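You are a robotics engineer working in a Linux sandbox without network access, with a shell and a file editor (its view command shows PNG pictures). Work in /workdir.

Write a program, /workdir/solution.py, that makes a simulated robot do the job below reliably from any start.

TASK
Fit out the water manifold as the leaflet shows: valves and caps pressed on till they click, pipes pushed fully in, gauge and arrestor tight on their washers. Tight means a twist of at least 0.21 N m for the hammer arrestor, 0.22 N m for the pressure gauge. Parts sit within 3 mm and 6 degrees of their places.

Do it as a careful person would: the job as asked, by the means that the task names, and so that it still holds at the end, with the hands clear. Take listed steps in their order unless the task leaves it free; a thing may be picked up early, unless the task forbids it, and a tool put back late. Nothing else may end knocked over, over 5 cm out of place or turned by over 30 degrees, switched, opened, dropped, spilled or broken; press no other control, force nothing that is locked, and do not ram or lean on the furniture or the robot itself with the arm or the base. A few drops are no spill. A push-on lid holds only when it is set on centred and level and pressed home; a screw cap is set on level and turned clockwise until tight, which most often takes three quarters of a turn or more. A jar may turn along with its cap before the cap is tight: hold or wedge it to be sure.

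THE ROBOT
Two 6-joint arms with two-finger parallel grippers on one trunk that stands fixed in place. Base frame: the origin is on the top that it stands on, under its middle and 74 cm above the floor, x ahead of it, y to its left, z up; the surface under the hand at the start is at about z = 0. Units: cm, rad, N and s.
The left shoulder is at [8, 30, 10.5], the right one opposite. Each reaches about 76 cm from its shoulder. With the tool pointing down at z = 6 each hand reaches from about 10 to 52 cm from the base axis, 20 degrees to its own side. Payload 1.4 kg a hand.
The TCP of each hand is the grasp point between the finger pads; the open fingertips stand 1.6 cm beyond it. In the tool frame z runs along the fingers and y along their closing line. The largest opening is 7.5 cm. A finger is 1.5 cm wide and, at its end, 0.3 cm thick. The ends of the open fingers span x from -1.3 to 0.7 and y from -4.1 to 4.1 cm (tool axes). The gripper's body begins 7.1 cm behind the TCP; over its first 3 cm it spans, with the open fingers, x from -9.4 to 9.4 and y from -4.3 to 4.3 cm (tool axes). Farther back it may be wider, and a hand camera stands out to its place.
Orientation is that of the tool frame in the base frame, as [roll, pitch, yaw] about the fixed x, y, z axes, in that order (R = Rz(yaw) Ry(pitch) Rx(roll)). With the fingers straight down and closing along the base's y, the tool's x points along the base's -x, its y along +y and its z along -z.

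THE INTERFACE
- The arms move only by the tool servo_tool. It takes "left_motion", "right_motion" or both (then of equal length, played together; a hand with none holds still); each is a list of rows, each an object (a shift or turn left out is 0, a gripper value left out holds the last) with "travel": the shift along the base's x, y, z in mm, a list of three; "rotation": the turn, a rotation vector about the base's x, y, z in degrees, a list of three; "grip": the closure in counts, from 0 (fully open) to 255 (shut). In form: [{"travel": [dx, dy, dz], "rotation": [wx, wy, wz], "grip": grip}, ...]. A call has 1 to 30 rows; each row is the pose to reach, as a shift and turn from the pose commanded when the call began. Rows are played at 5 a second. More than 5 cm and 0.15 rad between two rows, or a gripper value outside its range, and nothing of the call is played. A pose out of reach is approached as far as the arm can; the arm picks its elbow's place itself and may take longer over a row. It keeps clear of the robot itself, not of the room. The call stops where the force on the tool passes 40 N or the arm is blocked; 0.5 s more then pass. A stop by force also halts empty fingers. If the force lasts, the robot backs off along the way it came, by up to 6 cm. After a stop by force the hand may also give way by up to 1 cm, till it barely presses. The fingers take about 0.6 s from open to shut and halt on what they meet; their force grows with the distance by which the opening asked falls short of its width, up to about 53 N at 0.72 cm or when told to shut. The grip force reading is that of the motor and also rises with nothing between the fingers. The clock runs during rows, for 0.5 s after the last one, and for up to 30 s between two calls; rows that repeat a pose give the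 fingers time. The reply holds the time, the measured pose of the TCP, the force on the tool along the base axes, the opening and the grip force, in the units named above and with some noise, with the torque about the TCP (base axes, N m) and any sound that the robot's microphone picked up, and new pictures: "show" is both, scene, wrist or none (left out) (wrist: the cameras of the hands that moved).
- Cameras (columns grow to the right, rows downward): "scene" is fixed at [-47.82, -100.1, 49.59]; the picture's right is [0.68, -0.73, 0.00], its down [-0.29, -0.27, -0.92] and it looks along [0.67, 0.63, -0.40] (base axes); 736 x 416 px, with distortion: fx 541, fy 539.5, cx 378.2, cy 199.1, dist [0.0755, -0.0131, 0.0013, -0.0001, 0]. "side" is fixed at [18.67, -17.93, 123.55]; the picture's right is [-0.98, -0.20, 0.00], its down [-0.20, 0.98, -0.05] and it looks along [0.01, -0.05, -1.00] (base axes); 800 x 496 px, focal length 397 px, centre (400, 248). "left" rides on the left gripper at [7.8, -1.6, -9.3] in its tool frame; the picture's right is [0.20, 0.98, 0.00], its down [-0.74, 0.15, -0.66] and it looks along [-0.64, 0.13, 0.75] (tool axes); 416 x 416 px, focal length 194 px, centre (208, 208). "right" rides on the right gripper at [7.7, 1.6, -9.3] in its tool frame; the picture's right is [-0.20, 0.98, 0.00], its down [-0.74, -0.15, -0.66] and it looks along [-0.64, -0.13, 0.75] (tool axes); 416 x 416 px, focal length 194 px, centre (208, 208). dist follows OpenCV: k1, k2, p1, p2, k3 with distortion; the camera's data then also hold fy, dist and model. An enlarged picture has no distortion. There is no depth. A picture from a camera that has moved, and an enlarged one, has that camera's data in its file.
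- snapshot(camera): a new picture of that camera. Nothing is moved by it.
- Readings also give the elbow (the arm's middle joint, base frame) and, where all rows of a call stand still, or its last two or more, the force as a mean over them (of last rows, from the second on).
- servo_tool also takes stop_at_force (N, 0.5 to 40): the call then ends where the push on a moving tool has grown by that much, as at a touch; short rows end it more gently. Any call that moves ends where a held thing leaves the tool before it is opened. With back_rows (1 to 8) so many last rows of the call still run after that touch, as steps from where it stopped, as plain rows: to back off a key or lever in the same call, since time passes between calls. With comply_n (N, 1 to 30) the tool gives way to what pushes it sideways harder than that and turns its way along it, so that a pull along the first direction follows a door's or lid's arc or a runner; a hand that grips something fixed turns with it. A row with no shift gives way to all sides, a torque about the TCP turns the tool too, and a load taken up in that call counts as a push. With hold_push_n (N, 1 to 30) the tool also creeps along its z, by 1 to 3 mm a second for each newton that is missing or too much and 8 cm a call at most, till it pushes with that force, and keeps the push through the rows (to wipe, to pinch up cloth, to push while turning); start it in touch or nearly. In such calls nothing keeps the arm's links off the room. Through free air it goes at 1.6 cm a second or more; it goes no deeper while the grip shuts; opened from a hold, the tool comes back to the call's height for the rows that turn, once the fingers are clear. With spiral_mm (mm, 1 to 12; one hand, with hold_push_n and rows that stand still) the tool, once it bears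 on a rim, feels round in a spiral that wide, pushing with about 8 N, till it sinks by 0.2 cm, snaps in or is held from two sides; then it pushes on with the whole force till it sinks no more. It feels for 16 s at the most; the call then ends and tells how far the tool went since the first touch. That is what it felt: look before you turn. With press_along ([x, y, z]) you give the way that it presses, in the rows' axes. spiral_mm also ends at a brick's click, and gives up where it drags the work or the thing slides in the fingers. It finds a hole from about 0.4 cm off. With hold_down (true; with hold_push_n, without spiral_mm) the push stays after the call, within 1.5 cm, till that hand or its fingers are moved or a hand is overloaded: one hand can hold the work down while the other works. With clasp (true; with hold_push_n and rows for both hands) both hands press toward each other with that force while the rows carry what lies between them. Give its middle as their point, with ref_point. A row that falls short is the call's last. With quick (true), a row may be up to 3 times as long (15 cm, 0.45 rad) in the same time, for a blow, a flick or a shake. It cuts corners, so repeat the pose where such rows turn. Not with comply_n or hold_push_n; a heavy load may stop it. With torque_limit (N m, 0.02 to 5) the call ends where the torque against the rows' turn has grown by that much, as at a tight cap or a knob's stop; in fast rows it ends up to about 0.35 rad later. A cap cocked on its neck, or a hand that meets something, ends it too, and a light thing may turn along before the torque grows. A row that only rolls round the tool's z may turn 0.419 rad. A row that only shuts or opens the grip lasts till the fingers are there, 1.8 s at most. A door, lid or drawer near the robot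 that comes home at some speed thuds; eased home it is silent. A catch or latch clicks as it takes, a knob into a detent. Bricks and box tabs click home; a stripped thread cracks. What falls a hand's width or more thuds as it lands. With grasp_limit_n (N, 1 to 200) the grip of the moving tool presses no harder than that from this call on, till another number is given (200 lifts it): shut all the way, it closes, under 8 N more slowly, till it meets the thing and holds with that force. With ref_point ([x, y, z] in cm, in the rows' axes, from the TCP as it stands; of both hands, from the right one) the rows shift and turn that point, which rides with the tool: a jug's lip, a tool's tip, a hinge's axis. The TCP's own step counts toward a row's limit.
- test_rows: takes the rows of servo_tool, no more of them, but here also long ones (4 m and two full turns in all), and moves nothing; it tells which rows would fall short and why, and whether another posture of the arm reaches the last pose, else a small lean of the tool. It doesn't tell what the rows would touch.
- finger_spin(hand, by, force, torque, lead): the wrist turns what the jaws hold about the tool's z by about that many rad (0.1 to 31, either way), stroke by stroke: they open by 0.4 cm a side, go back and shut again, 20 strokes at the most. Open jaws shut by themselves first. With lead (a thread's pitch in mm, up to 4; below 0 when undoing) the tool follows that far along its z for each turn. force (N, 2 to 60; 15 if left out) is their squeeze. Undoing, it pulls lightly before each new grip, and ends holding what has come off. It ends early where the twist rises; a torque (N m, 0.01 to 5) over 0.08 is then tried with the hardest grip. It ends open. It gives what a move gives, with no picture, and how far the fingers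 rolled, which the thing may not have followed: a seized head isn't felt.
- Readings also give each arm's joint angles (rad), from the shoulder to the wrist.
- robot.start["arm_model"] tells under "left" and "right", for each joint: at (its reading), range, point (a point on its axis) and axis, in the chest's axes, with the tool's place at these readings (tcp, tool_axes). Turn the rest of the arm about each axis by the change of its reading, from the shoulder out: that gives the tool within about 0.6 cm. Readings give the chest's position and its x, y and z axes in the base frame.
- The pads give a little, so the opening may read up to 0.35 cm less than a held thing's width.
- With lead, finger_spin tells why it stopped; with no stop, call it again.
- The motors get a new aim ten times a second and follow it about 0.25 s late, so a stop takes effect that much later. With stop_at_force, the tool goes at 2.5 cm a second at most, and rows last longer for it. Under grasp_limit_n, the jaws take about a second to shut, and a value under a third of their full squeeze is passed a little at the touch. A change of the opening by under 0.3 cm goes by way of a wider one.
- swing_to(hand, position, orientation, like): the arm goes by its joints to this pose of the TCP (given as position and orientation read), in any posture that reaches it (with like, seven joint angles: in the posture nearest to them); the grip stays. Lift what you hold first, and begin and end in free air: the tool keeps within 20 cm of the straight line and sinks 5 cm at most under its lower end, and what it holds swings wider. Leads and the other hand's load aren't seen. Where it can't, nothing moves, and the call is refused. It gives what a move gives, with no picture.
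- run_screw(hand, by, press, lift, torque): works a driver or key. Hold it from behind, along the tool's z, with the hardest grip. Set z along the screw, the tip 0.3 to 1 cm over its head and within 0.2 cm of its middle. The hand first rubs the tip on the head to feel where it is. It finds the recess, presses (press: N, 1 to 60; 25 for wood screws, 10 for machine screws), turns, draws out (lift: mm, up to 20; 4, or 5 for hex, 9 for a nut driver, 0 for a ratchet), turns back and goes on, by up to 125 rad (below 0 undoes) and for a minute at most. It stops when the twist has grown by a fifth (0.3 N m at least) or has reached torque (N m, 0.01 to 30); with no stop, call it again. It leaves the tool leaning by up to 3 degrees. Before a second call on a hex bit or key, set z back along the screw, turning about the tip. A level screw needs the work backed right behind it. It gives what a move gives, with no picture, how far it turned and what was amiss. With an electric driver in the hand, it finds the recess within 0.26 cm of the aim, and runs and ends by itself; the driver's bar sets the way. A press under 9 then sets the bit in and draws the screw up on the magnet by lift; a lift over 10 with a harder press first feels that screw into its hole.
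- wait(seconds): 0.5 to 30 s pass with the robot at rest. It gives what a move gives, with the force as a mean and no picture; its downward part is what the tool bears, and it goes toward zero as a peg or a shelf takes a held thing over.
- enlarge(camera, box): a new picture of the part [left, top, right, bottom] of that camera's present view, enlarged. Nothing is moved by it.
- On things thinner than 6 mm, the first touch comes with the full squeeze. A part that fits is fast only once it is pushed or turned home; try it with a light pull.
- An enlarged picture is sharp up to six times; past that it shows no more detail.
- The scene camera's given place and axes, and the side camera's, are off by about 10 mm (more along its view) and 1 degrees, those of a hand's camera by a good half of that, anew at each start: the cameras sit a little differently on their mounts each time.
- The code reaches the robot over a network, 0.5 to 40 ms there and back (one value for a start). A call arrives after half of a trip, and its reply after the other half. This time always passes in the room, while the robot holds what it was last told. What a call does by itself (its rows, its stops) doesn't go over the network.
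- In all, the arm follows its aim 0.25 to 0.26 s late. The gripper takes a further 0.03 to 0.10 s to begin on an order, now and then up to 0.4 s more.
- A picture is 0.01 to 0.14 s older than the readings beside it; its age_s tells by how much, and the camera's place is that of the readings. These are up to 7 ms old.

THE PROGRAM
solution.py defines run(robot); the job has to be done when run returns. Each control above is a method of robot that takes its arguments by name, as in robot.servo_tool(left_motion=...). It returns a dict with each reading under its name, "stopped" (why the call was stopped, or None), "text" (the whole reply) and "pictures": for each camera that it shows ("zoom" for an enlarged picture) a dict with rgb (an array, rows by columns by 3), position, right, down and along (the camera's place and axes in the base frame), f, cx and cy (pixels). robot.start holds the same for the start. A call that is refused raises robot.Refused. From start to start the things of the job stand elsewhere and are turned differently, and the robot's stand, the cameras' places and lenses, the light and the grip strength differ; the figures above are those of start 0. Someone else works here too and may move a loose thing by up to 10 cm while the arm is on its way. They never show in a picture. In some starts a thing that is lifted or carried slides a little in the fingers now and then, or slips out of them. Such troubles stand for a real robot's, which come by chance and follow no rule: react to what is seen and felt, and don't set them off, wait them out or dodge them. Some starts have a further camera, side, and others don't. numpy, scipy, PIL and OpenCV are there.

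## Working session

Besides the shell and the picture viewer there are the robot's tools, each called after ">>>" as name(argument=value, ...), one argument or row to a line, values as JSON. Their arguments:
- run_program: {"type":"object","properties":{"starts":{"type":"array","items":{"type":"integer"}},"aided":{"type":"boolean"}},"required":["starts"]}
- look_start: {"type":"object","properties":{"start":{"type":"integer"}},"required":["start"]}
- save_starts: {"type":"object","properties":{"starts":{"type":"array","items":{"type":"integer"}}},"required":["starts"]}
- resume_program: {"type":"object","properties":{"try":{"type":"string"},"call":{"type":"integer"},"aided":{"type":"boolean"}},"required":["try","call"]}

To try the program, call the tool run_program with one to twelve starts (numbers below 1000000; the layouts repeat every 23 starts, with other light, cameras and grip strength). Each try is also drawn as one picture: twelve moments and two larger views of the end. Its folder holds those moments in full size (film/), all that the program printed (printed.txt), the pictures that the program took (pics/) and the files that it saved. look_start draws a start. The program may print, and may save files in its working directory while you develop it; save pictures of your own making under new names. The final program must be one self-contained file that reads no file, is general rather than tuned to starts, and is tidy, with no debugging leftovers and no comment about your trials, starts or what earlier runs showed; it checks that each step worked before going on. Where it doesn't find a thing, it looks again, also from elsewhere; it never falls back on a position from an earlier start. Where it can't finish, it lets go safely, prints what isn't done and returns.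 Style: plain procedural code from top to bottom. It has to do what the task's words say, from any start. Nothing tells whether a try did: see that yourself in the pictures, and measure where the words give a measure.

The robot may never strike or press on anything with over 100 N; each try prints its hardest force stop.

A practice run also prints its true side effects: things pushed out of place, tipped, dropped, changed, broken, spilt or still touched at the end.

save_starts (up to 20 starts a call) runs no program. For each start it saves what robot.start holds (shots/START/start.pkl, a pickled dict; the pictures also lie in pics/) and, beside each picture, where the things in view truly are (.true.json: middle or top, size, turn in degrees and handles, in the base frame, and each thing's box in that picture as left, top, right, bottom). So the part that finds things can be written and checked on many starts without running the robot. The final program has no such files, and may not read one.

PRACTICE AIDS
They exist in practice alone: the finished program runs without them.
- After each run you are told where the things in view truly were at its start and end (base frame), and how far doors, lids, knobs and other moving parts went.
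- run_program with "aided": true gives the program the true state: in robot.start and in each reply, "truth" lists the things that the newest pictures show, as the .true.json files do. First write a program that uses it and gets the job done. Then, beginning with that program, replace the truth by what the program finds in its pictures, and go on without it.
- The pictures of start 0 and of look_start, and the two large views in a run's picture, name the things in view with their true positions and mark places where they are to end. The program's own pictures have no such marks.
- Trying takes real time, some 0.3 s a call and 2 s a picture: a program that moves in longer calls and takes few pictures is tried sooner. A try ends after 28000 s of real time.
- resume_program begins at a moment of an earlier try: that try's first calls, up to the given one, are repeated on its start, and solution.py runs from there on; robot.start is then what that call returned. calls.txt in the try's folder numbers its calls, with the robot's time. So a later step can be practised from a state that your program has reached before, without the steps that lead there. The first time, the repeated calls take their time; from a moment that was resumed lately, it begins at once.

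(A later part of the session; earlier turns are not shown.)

```bash
cd /workdir && dev/lg 1 0 820 "guess|follow|calibrate|travel|  fix|check_hold|check_place|close_in|SIGHT|stroke|found|snap" ; dev/lg 1 560 820 "guess|follow|calibrate|travel|  fix" | head -40
```

```text
 8 8.6 fingers 0.479 [0.01 -0. -0.01 -0.64 0.2 0.49]
 16 17.5 fingers 0.599 [-0.01 -0.01 -0.01 0.17 -0.28 0.19]
 50 62.1 leaflet 0.617 [25.25 -2.65] 5.27
 123 133.5 STEP 0 washer 21.5
 123 133.5 plan washer 945 16 [(0.370)] right [0.08 0.29] [-1.17 0.59 1.46 1.09 -0.01 0.11 0.76 0.37 1.61 1.16 -0.02 -0.31]
 123 133.5 plan washer 897 16 [(0.381)] right [0.09 0.29] [-1.27 0.8 1.08 1.25 -0. 0.53 0.76 0.37 1.61 1.16 -0.02 -0.31]
 178 187.0 STEP 0 washer 21.5
 178 187.0 plan washer 898 16 [(0.384)] right [0.1 0.29] [-1.27 0.8 1.08 1.25 -0. 0.53 0.76 0.37 1.6 1.16 -0.02 -0.31]
 178 187.0 plan washer 1514 21 [(0.384)] right [0.1 0.29] [1.1 0.41 1.72 1.01 -0.02 0.55 0.76 0.37 1.6 1.16 -0.02 -0.31]
 229 240.0 STEP 0 washer 21.5
 229 240.0 plan washer 1514 36 [(0.528)] right [0.24 0.29] [1.19 0.44 1.67 1.03 -0.02 -0.15 0.76 0.37 1.6 1.16 -0.02 -0.31]
 229 240.0 plan washer 1474 24 [(0.417)] right [0.13 0.29] [1.14 0.3 1.88 0.97 -0.02 -0.99 0.76 0.37 1.6 1.16 -0.02 -0.31]
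 253 260.6 STEP 0 washer 21.5
 253 260.6 plan washer 1514 20 [(0.433)] right [0.15 0.29] [1.07 0.38 1.76 1. -0.02 0.78 0.76 0.37 1.6 1.17 -0.02 -0.31]
 253 260.6 plan washer 738 169 [(9.413)] right [8.17 0.25] [1.11 0.32 1.87 0.91 -0.03 -0.75 0.73 0.38 1.59 1.18 -0.02 -0.08]
 262 267.6 STEP 0 washer 21.5
 262 267.6 plan washer 663 100 [(5.723)] right [4.48 0.25] [1.05 0.34 1.86 0.93 -0. 1.29 0.73 0.38 1.59 1.18 -0.02 -0.08]
 262 267.6 plan washer 737 131 [(3.619)] right [2.37 0.25] [1.08 0.34 1.84 0.92 -0.04 -0.52 0.73 0.38 1.59 1.18 -0.02 -0.08]
 297 303.6 IN PLACE washer 172 0.577 0.59 [-0.3 0.33 0. -0. 0.02 -0.09]
 297 303.6 STEP 1 washer -21.5
 297 303.6 plan washer 504 86 [(5.215)] right [3.98 0.24] [1.07 0.38 1.81 0.94 -0. 1.04 -0.74 0.37 1.59 1.17 -0. 0.02]
 334 341.7 IN PLACE washer 191 0.576 0.555 [0.06 0.06 0. 0.02 0.01 -0.17]
 334 341.7 STEP 2 arrestor 21.5
 334 341.7 plan arrestor 1031 2 [(2.656)] right [0.1 2.56] [0.2 0.71 1.19 1.23 -0.01 0.96 0.7 0.36 1.47 1.31 -0.02 0.15]
 395 510.4 >> servo_tool stopped in row 20 (right hand): the torque grew by the amount asked; the commanded pose is now the measured one
 396 511.6 twist 0.24 [0.69 0.35 1.51 1.27 -0.01 0.25]
 397 512.7 twist 0.54 [0.68 0.35 1.51 1.27 -0.01 0.28]
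 402 518.7 IN PLACE arrestor 204 0.447 0.758 [0.05 -0.63 0. 0. -0. 0.15]
 402 518.7 STEP 3 gauge -21.5
 402 518.7 plan gauge 756 4 [(2.404)] right [0.04 2.37] [0.78 -0.16 2.34 0.97 -0.02 0.23 -0.73 0.36 1.48 1.29 -0. 0.02]
 432 562.5 >> servo_tool stopped in row 5 (right hand): the torque grew by the amount asked; the commanded pose is now the measured one
 433 563.7 twist 0.05 [-0.59 0.2 1.68 1.26 -0.01 -1.5]
 434 564.8 twist 0.09 [-0.59 0.21 1.68 1.26 -0.01 -1.44]
 435 566.0 twist 0.11 [-0.6 0.22 1.66 1.26 -0.01 -1.37]
 436 567.1 twist 0.11 [-0.6 0.24 1.65 1.26 -0.01 -1.29]
 437 568.3 twist 0.1 [-0.6 0.24 1.64 1.26 -0.01 -1.23]
 441 574.5 >> servo_tool stopped in row 3 (right hand): the torque grew by the amount asked; the commanded pose is now the measured one
 442 575.6 twist 0.08 [-0.59 0.16 1.75 1.25 -0.01 -1.84]
 443 576.8 twist 0.13 [-0.59 0.17 1.74 1.25 -0.01 -1.78]
 444 577.9 twist 0.02 [-0.59 0.18 1.73 1.25 -0.01 -1.7]
 445 579.1 twist 0.09 [-0.59 0.19 1.72 1.25 -0.01 -1.64]
 446 580.2 twist 0.07 [-0.59 0.2 1.71 1.25 -0.01 -1.57]
 462 635.5 >> servo_tool stopped in row 28 (right hand): the torque grew by the amount asked; the commanded pose is now the measured one
 463 636.7 twist 0.02 [-0.86 0.21 1.69 1.24 -0.01 1.38]
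 464 637.8 twist 0.1 [-0.86 0.2 1.71 1.23 -0.01 1.46]
 465 639.0 twist 0.05 [-0.86 0.19 1.72 1.23 -0.01 1.52]
 466 640.1 twist 0.1 [-0.86 0.18 1.74 1.23 -0.01 1.59]
 467 641.3 twist 0.12 [-0.86 0.17 1.75 1.22 -0.01 1.66]
 478 676.0 >> servo_tool stopped in row 7 (right hand): the torque grew by the amount asked; the commanded pose is now the measured one
 479 677.2 twist 0.06 [-0.6 0.25 1.65 1.25 0.01 -1.19]
 480 678.4 twist 0.09 [-0.61 0.26 1.63 1.25 0.01 -1.14]
 481 679.5 twist 0.1 [-0.61 0.27 1.62 1.25 0.01 -1.07]
 482 680.6 twist 0.09 [-0.62 0.28 1.61 1.26 0.01 -0.99]
 483 681.8 twist 0.07 [-0.62 0.29 1.59 1.26 0.01 -0.92]
 487 689.3 >> servo_tool stopped in row 3 (right hand): the torque grew by the amount asked; the commanded pose is now the measured one
 488 690.4 twist 0.09 [-0.6 0.16 1.77 1.22 -0. -1.84]
 489 691.5 twist 0.05 [-0.6 0.17 1.76 1.23 -0.01 -1.77]
 490 692.7 twist 0.12 [-0.6 0.18 1.75 1.23 -0.01 -1.7]
 491 693.8 twist 0.12 [-0.59 0.19 1.74 1.23 -0.01 -1.63]
 492 695.0 twist 0.11 [-0.59 0.2 1.72 1.23 -0.01 -1.56]
 502 723.3 >> servo_tool stopped in row 7 (right hand): the torque grew by the amount asked; the commanded pose is now the measured one
 503 724.5 twist 0.26 [-0.6 0.25 1.65 1.25 -0. -1.23]
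 504 725.6 twist 0.39 [-0.6 0.26 1.64 1.25 -0. -1.2]
 505 726.8 twist 0.58 [-0.61 0.27 1.63 1.25 -0. -1.14]
 510 732.2 IN PLACE gauge 218 0.684 0.82 [-0.03 0.33 -0. -0. 0. -0.02]
 510 732.2 STEP 4 cap 9.3
 510 732.2 plan cap 641 3 [(0.063)] right [0.05 0.02] [0.26 0.53 1.57 1.04 -0.01 -0.03 0.39 0.13 1.88 1.13 -0.01 -0.16]
 510 732.2 plan cap 579 3 [(0.185)] right [0.17 0.02] [-0.65 0.82 1.08 1.23 0.01 1.41 0.39 0.13 1.88 1.13 -0.01 -0.16]
 537 761.7 IN PLACE cap 230 0.595 0.713 [-0.05 -0.08 0. 0.01 0. -0.01]
 537 761.7 STEP 5 cap -14.7
 537 761.7 plan cap 516 10 [(0.265)] right [0.17 0.1] [-0.65 0.82 1.08 1.23 0.01 1.41 -0.42 0.15 1.86 1.14 -0. -0.97]
 566 798.5 IN PLACE cap 243 0.526 0.81 [0.38 -0.11 0. -0.01 0. 0.01]
 566 798.5 STEP 6 valve 14.7
 566 798.5 plan valve 46 10 [(2.556)] right [0.15 0.41] [-0.41 0.71 1.16 1.27 -0. 0.64 0.47 0.19 1.71 1.25 -0.01 0.44]
 566 798.5 plan valve 68 8 [(2.633)] right [0.23 0.41] [-0.81 -0.4 2.45 1.1 0.01 1.8 0.47 0.19 1.71 1.25 -0.01 0.44]
 597 836.2 IN PLACE valve 257 0.471 0.449 [0.03 0.12 -0.34 0.03 0. -0.12]
 597 836.2 STEP 7 valve 3.9
 597 836.2 plan valve 53 2 [(0.237)] right [0.23 0.01] [-0.82 -0.39 2.48 1.05 0.01 1.8 0.13 0.07 1.88 1.19 -0.01 0.1]
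 623 873.5 IN PLACE valve 268 0.443 0.462 [0.05 0.16 -0.17 0.02 0. -0.15]
 623 873.5 STEP 8 valve -3.9
 623 873.5 plan valve 1593 4 [(inf), (6.469), (12.420), (18.428)] right [0.1 0.19 0.17 0.02] [-1.02 0.73 1.14 1.11 -0.06 -0.37 -1.26 0.19 1.93 0.97 -0.16 -1.29 -1.44 0.16
 644 904.6 STEP 8 valve -3.9
 644 904.6 plan valve 57 2 [(0.195)] right [0.18 0.02] [-1.44 0.15 2. 0.98 0.02 1.66 -0.14 0.07 1.88 1.2 -0.01 -0.17]
 672 942.6 IN PLACE valve 289 0.471 0.458 [0.02 -0.06 -0.1 0.01 -0. -0.03]
 672 942.6 STEP 9 valve -9.3
 690 962.6 END
 561 794.1 check_hold cap 241 0.541 0.541 [0.12 -0.42 -0. -0.04 -0.01 0.02] [-0.01 0.01 2.08] 2.46
 562 794.1 SIGHT cap [-0.04 0.01 0.07] [0.22 -0.18 -0.33] drift [-0.08 -0.06 0.02] [0.1 -0.2 0.7]
 566 798.5 IN PLACE cap 243 0.526 0.81 [0.38 -0.11 0. -0.01 0. 0.01]
 566 798.5 STEP 6 valve 14.7
 566 798.5 plan valve 46 10 [(2.556)] right [0.15 0.41] [-0.41 0.71 1.16 1.27 -0. 0.64 0.47 0.19 1.71 1.25 -0.01 0.44]
 566 798.5 plan valve 68 8 [(2.633)] right [0.23 0.41] [-0.81 -0.4 2.45 1.1 0.01 1.8 0.47 0.19 1.71 1.25 -0.01 0.44]
 570 806.8 check_place valve 245 0.427 0.514 [-0.48 -0.33 0.2 0.03 -0.08 -0.09] [14.63 -13.98 -0.08]
 573 810.6 check_place valve 246 0.531 0.437 [0.26 -0.08 -0.47 -0.1 -0.14 0.09] [14.54 -14.11 0.]
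 573 810.6 close_in [0.11 -0.17 0.51] [3.6 0.6 1.5]
 575 812.3 check_place valve 247 0.501 0.452 [0.12 0.22 0.14 0.01 0.13 -0.02] [14.54 -13.98 -0.02]
 575 812.3 close_in [-0.16 -0. -0.28] [-4.3 2.3 -2.]
 577 814.0 check_place valve 248 0.472 0.435 [0.03 -0.15 0.18 0.07 0.04 0.02] [14.61 -13.95 -0.]
 577 814.0 close_in [0.01 0.03 -0.32] [1.2 -0.6 0.6]
 579 815.7 check_place valve 249 0.483 0.452 [0.04 0.12 0. 0. -0. -0.05] [14.61 -13.95 -0.05]
 579 815.7 close_in [-0.07 0.09 -0.13] [-0.5 -0.5 1.9]
 582 818.9 check_hold valve 250 0.532 0.532 [-0.05 -0.71 -0.35 -0.15 -0. -0.09] [-0.05 -0. 4.84] 2.7
 584 823.2 check_hold valve 251 0.509 0.509 [-0.12 -0.18 -0.27 -0.02 0.01 0.] [-0.07 0.01 4.85] 2.7
 585 823.2 SIGHT valve [-0.27 0.04 4.46] [0.38 0.29 0.14] drift [-0.02 -0. 0.03] [2.3 0.9 0.3]
 588 827.7 check_hold valve 253 0.499 0.499 [-0.12 0.02 -0.06 0.01 0.02 -0.02] [-0.06 0.03 4.82] 2.7
 589 827.7 SIGHT valve [-0.04 0.01 1.09] [-0.18 -0.16 0.19] drift [-0.04 0.04 0.03] [3. 0.5 1.3]
 590 830.9 >> servo_tool heard: snap
 592 831.8 check_hold valve 255 0.48 0.48 [-0.16 -0.1 0.04 -0.01 0.01 -0.01] [-0.06 0.04 4.81] 2.7
 593 831.8 SIGHT valve [-0.01 0.05 -0.] [0.1 -0.38 0.14] drift [-0.08 0.09 0.01] [2.8 0. 0.7]
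 597 836.2 IN PLACE valve 257 0.471 0.449 [0.03 0.12 -0.34 0.03 0. -0.12]
 597 836.2 STEP 7 valve 3.9
 597 836.2 plan valve 53 2 [(0.237)] right [0.23 0.01] [-0.82 -0.39 2.48 1.05 0.01 1.8 0.13 0.07 1.88 1.19 -0.01 0.1]
 601 845.5 check_place valve 259 0.505 0.504 [-0.3 -0.08 0.7 -0.07 0.09 -0.04] [-9.32 -9.75 -0.04]
 604 849.6 check_place valve 260 0.558 0.404 [-0.07 -0.07 0.06 -0. 0.02 0.06] [-9.33 -9.73 0.02]
 604 849.6 close_in [0.06 -0.05 0.01] [0.3 -0.2 2.8]
 607 852.8 check_hold valve 261 0.518 0.518 [0.18 -0.06 0.03 0.02 -0. -0.18] [-0.02 0.06 3.61] 2.7
 610 860.6 check_hold valve 262 0.483 0.483 [-0.12 0.06 -0.04 -0. 0. 0.01] [-0.02 0.06 3.62] 2.7
 611 860.6 SIGHT valve [0.01 0.09 4.55] [-0.27 0.13 0.04] drift [0.03 0.01 0.] [-3.34 -0.87 -2.47]
 614 864.9 check_hold valve 264 0.534 0.534 [0.04 0.03 0.07 0. -0. -0.] [-0.02 0.06 3.62] 2.7
 615 864.9 SIGHT valve [-0.02 0.03 1.15] [-0.02 0.03 -0.13] drift [0. -0.06 -0.01] [-0.5 1.5 0.]
 616 868.0 >> servo_tool heard: snap
 618 868.9 check_hold valve 266 0.516 0.516 [-0.25 -0.11 -0.1 -0.02 0.01 0.02] [-0.04 0.07 3.63] 2.7
 619 868.9 SIGHT valve [-0.05 0.05 -0.01] [0.24 -0.36 0.14] drift [-0. 0.03 -0.01] [2.3 -1. 1.6]
 623 873.5 IN PLACE valve 268 0.443 0.462 [0.05 0.16 -0.17 0.02 0. -0.15]
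 623 873.5 STEP 8 valve -3.9
 623 873.5 plan valve 1593 4 [(inf), (6.469), (12.420), (18.428)] right [0.1 0.19 0.17 0.02] [-1.02 0.73 1.14 1.11 -0.06 -0.37 -1.26 0.19 1.93 0.97 -0.16 -1.29 -1.44 0.16
```

```bash
cd /workdir && dev/lg 2 529 592 "guess|follow|calibrate|travel|  fix|plan" ; echo; dev/lg 1 124 180 "guess|follow|calibrate|travel|  fix|plan"
```

```text
 534 779.9 check_place pipe 246 0.488 0.967 [-0.04 0.11 0.13 0.15 0.2 -0.12] [5.68 37.21 0.72]
 537 783.8 check_place pipe 247 0.446 0.927 [-0.04 0.1 -0.16 0.14 -0.15 -0.02] [5.82 37.05 0.7]
 537 783.8 close_in [-0.01 0.04 -0.3] [-1.3 -1. 1.7]
 539 785.5 check_place pipe 248 0.456 0.928 [0.02 -0.05 0.14 0.07 0. -0.02] [5.89 37.06 0.68]
 539 785.5 close_in [0.07 -0.06 -0.01] [-4. -2.8 0.4]
 542 788.7 check_hold pipe 249 0.517 0.517 [-0.29 0.22 -1.62 -0.05 0.04 -0.08] [-2.29 0.04 1.26] 1.47
 544 792.8 check_hold pipe 250 0.495 0.495 [-0.29 -3.4 -1.05 -0.11 0.03 0.01] [-2.4 0.08 1.27] 1.47
 545 792.8 SIGHT pipe [2.31 0.21 3.09] [0.09 -3.61 0.93] drift [0.05 -0.1 -0.04] [1.3 2.5 1.3]
 548 796.8 check_hold pipe 252 0.49 0.49 [0.09 -0.82 1.1 -0.04 -0.08 0.] [-2.44 -0.01 1.27] 1.47
 549 796.8 SIGHT pipe [-0.07 -0.18 2.06] [-0.2 0.46 -0.72] drift [0.04 0.01 0.] [-4.3 -1.8 -1.6]
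 552 801.1 check_hold pipe 254 0.494 0.494 [0.02 0.16 0.15 -0.02 -0.02 0.04] [-2.45 -0.02 1.31] 1.47
 553 801.1 SIGHT pipe [-0.01 -0. 1.96] [-0.26 1.04 -0.02] drift [0.04 -0.02 -0.] [-3.9 -1. -1.9]
 556 805.1 check_hold pipe 256 0.492 0.492 [0.06 0.7 0.37 0. -0.03 0.09] [-2.45 -0.05 1.4] 1.47
 557 805.1 SIGHT pipe [-0.14 -0.03 1.89] [0.16 4.77 0.82] drift [-0.01 -0. 0.02] [-2. -0.6 -1.6]
 560 809.5 check_hold pipe 258 0.523 0.523 [0.04 0.57 0.26 0. -0.03 0.07] [-2.45 -0.08 1.47] 1.47
 561 809.5 SIGHT pipe [-0.08 -0.05 1.74] [0.11 4.9 0.91] drift [-0.03 0.02 -0.] [2.3 1. 0.6]
 564 814.0 check_hold pipe 260 0.53 0.53 [0.07 1.18 0.42 0.02 -0.02 0.06] [-2.43 -0.1 1.52] 1.46
 565 814.0 SIGHT pipe [-0.21 -0.11 0.73] [-0.59 3.36 0.31] drift [-0.07 0.09 -0.03] [-1.1 -2.5 -2.8]
 568 818.4 check_hold pipe 262 0.52 0.52 [0.28 -2.01 1.97 -0.03 -0.13 -0.21] [-2.46 -0.23 1.32] 1.46
 569 818.4 SIGHT pipe [0.27 -0.37 -0.3] [-1.17 -2.18 -1.73] drift [0.02 -0.05 -0.] [0.5 1.7 -1.3]
 573 822.6 IN PLACE pipe 264 0.341 0.749 [-0. -0.32 -0.48 -0.15 0.01 -0.01]
 573 822.6 STEP 11 pipe red 3.9
 579 827.7 check_place pipe 268 0.526 0.965 [-0.07 -0.38 2.41 -0.32 -0.46 0.49] [-5.22 35.45 1.4]
 582 831.6 check_place pipe 269 0.488 0.903 [-0. 0.24 0.04 0.01 0.03 -0.] [-5.21 35.48 1.39]
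 582 831.6 close_in [-0.14 -0. -0.37] [1.5 1.3 5.2]
 584 833.3 check_place pipe 270 0.461 0.91 [-0. 0.01 0.02 0.01 -0. -0.02] [-5.2 35.48 1.37]
 584 833.3 close_in [-0.13 -0. -0.38] [1.5 1.5 6.5]
 586 835.0 check_place pipe 271 0.458 0.905 [0.01 0.06 -0.22 -0.01 0.01 0.] [-5.22 35.49 1.37]
 586 835.0 close_in [-0.15 -0.01 -0.36] [0.7 1.1 6.7]
 588 836.7 check_place pipe 272 0.495 0.908 [-0. -0. 0.04 -0. 0. 0.] [-5.22 35.49 1.38]
 588 836.7 close_in [-0.14 -0. -0.37] [1.1 0.8 6.5]
 590 838.4 check_place pipe 273 0.471 0.905 [0. -0.08 -0.04 -0.01 -0. 0.] [-5.22 35.49 1.38]
 590 838.4 close_in [-0.14 -0.01 -0.37] [3.5 2.9 7.5]
 592 840.2 check_place pipe 274 0.559 0.966 [0.01 0.04 -0.26 0.01 -0.01 -0.01] [-5.21 35.47 1.37]
 592 840.2 STEP 11 pipe red 3.9

 128 140.0 check_place washer 77 0.357 0.987 [-0.69 -0.26 -0.01 0.13 0.2 0.19] [-8.9 -33.59 1.11]
 131 143.6 check_place washer 78 0.429 0.909 [-0.33 0.09 -0. 0.01 0.1 0.21] [-8.89 -33.49 1.32]
 131 143.6 close_in [-0.05 0.15 0.19] [1. -2.9 0.2]
 133 145.2 check_place washer 79 0.414 0.909 [-0. 0.14 -0. -0.14 -0.08 -0.03] [-9.03 -33.57 1.29]
 133 145.2 close_in [0.16 -0.1 0.23] [1.4 -3.9 0.6]
 135 146.9 check_place washer 80 0.426 0.918 [0.01 0.04 -0. 0.11 0.17 -0.06] [-8.93 -33.41 1.23]
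 135 146.9 close_in [-0.32 0. -0.54] [-2. 0.7 -0.9]
 137 148.6 check_place washer 81 0.421 0.901 [0.01 0. -0. 0.06 -0.06 0.05] [-8.87 -33.47 1.28]
 137 148.6 close_in [0.28 0.02 0.42] [1.5 -4.8 0.3]
 139 150.2 check_place washer 82 0.39 0.91 [0.04 -0.01 0. -0.06 0.02 -0.01] [-8.92 -33.45 1.28]
 139 150.2 close_in [-0.08 0.05 -0.21] [0. 0.9 -2.1]
 142 153.4 check_hold washer 83 0.358 0.522 [0.1 8.25 -0.01 -0.38 -0.09 0.67] [-0.3 -0.09 2.12] 2.99
 144 160.4 check_hold washer 84 0.528 0.528 [-0.66 -0.35 0.09 -0.03 0. 0.05] [-0.34 -0.08 2.18] 2.99
 145 160.4 SIGHT washer [-0.04 -0.04 4.21] [0.97 0.64 0.19] drift [0.02 0.04 -0.03] [2.9 2. 1.6]
 148 164.7 check_hold washer 86 0.489 0.489 [-0.62 -0.1 0.09 -0.02 0.01 0.05] [-0.36 -0.07 2.23] 2.99
 149 164.7 SIGHT washer [-0. 0.1 0.82] [0.75 0.45 0.15] drift [0.02 -0. 0.02] [-0.4 -0.3 1.2]
 152 168.7 check_hold washer 88 0.47 0.47 [-0.07 0.43 -0. 0.04 0. -0.06] [-0.32 -0.07 2.17] 2.99
 153 168.7 SIGHT washer [-0.01 0.03 0.82] [0.53 0.47 0.07] drift [0.04 -0.01 0.03] [-1.9 -2.2 -0.5]
 156 172.7 check_hold washer 90 0.464 0.464 [0.03 0.2 -0.01 -0.01 -0. 0.] [-0.32 -0.07 2.17] 2.99
 157 172.7 SIGHT washer [0.06 0.01 0.81] [0.73 -0.18 0.01] drift [0.01 0. 0.04] [-1.5 -0.9 -0.7]
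 160 176.7 check_hold washer 92 0.482 0.482 [-0.01 0.2 -0. 0.01 0. -0.02] [-0.31 -0.07 2.16] 2.99
 161 176.7 SIGHT washer [0.08 0.01 0.84] [0.88 -0.31 0.] drift [0.07 -0.01 0.01] [0.1 1. 1.8]
 164 180.8 check_hold washer 94 0.483 0.483 [0.06 0.06 -0.01 0.01 0. -0.01] [-0.31 -0.07 2.15] 2.99
 165 180.8 SIGHT washer [0.08 0. 0.85] [0.91 -0.38 -0.11] drift [0.11 -0.09 0.01] [-2.5 -1.9 -1.]
 169 184.8 check_place washer 96 0.121 -0.273 [0.03 -0.32 -0. -0.38 -0.9 -0.06] [-0.23 20.58 6.26]
 175 187.0 found washer [-11.33 30.29 1.29] 101
 178 187.0 STEP 0 washer 21.5
```

```bash
cd /workdir && python dev/show.py 1 77 82 83 86 94 96 101 95 && cp v/a.png v/b.png && python dev/show.py 2 268 273 252 262 
```

```text
(no output)
```

View /workdir/v/b.png

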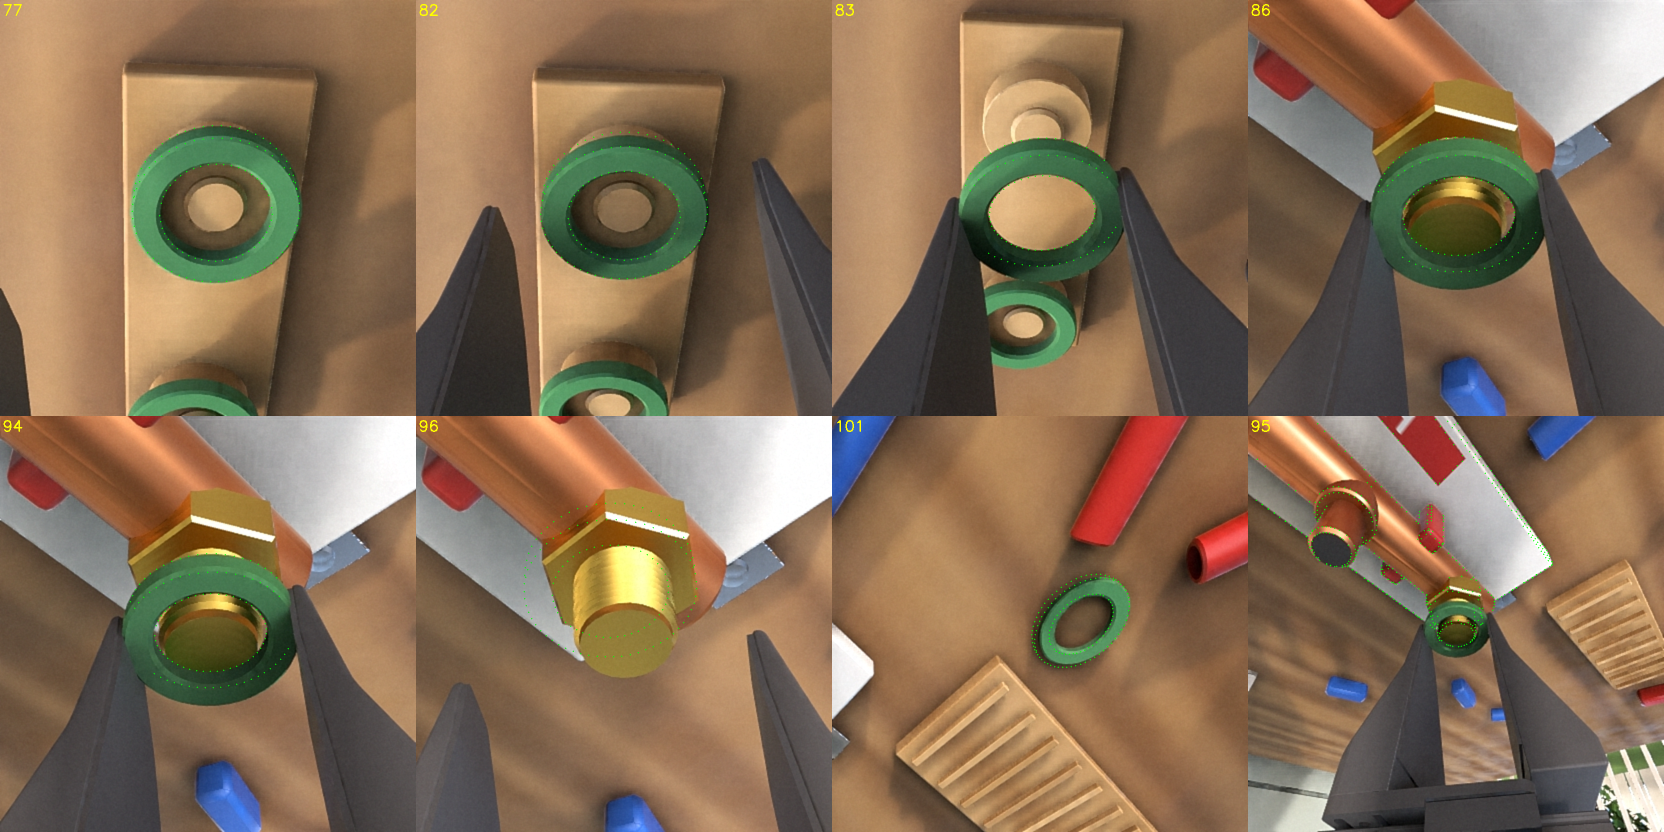

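View /workdir/v/a.png

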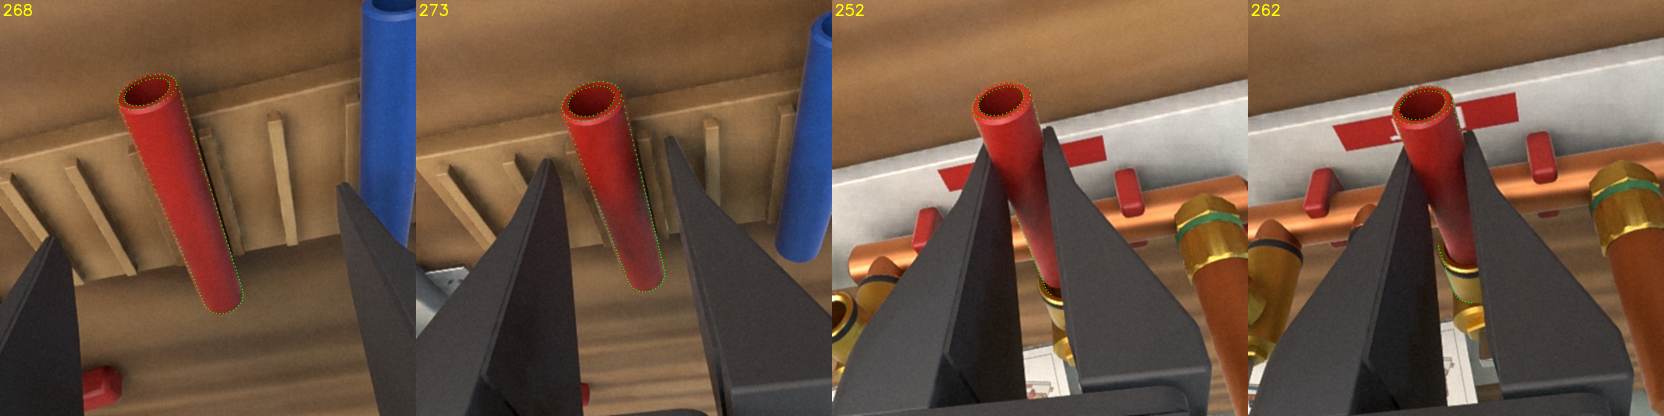

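```bash
cd /workdir && python - <<'E'
import json,glob
f=sorted(glob.glob('shots/2/pics/*side*.true.json'))[0]
d=json.load(open(f)); d=d if isinstance(d,list) else list(d.values())[0]
seen=set()
for t in d:
    n=t.get('name')
    if n not in seen: seen.add(n); print(t)
E
cat dev/ba.py | head -50; python dev/show.py 1 83r 94r && cp v/a.png v/b.png && python dev/show.py 2 273r 107r
```

```text
import sys; sys.path.insert(0,'/workdir/dev')
from vis0 import *; from vw import *
from scipy.spatial import cKDTree
def feat(e):
    return np.c_[e[:,:3],3*(e[:,6:9]+e[:,9:12]),3*np.abs(e[:,3:6]),e[:,13]*100]
def refine(build,d,views,Ls,fixed=(),sd=(.1,.1,.1,3,3,3),prior=.15,most=1500):
    """views: list of [p,T,others]"""
    keys=[k for k in d if k not in fixed]
    for L in Ls:
        S=build(d); e=S['edges']; f=feat(e); dX=[]
        for k in keys:
            e2=build({**d,k:d[k]+1e-3})['edges']; dist,j=cKDTree(feat(e2)).query(f); v=(e2[j,:3]-e[:,:3]); v-=e[:,3:6]*(v*e[:,3:6]).sum(1)[:,None]; v/=1e-3; v[np.linalg.norm(v,axis=1)>4]=0; dX.append(v)
        dX=np.array(dX); A=np.eye(len(keys))/prior**2; b=np.zeros(len(keys)); sc=[]
        for v in views:
            p,T,oth=v; p=dict(p); T,s,_=fit(p,S,T,[L+2,L],oth,sd,most); v[1]=T; sc.append(s)
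            i,C,uv,n,sil=outline(p,S,T,oth,most)
            if len(i)<20: continue
            dd,st=search(p,uv,n,L+1); w=st*np.exp(-.5*(dd/(L/3))**2); W=w.sum(1); y=(w*dd).sum(1)/(W+1e-9); q=W/(W+.3)/5
            g=jac(p,C,n); J=np.c_[np.cross(C-C.mean(0),g),g]; K=np.einsum('knj,nj->nk',dX[:,i],g@T[:3,:3])
            JJ=np.linalg.inv(J.T@(J*q[:,None])+np.diag(1/np.square(sd))); KJ=K.T@(J*q[:,None])
            A+=K.T@(K*q[:,None])-KJ@JJ@KJ.T; b+=K.T@(q*y)-KJ@JJ@(J.T@(q*y))
        x=np.linalg.solve(A,b)
        for k,v in zip(keys,x): d[k]+=v
        print(L,'score %.3f'%np.median(sc),'step %.3f'%np.abs(x).max(),flush=True)
    print({k:round(float(v),3) for k,v in d.items()})
    return sc
if __name__=='__main__':
    OUT=pickle.load(open('/workdir/dev/cal1.pkl','rb')); M=at(30,-30); V=[]
    for s in OUT:
        D,F=pickle.load(open(f'/workdir/runs/007_start{s}/out.pkl','rb'))
        V+=[[d[2],inv(o[1])@M,()] for d,o in zip(D,OUT[s][1])]
    d=DIM['manifold']; d.update(kz=5.25,h1=5.45,tz=3.3,bz=7.2,sz=7.55)
    refine(manifold,d,V[::2],[6,5,4,3,3,3],fixed=['b'])
    S=manifold(d); k=0
    for s in OUT:
        for j,o in enumerate(OUT[s][1]):
            T,w,I=fit(dict(V[k][0]),S,V[k][1],[8,4,3,3],most=1500); k+=1; OUT[s][1][j]=(o[0],M@inv(T),w,*o[3:],I)
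    pickle.dump(OUT,open('/workdir/dev/cal2.pkl','wb'))Traceback (most recent call last):
  File "<stdin>", line 5, in <module>
TypeError: 'float' object is not iterable
```

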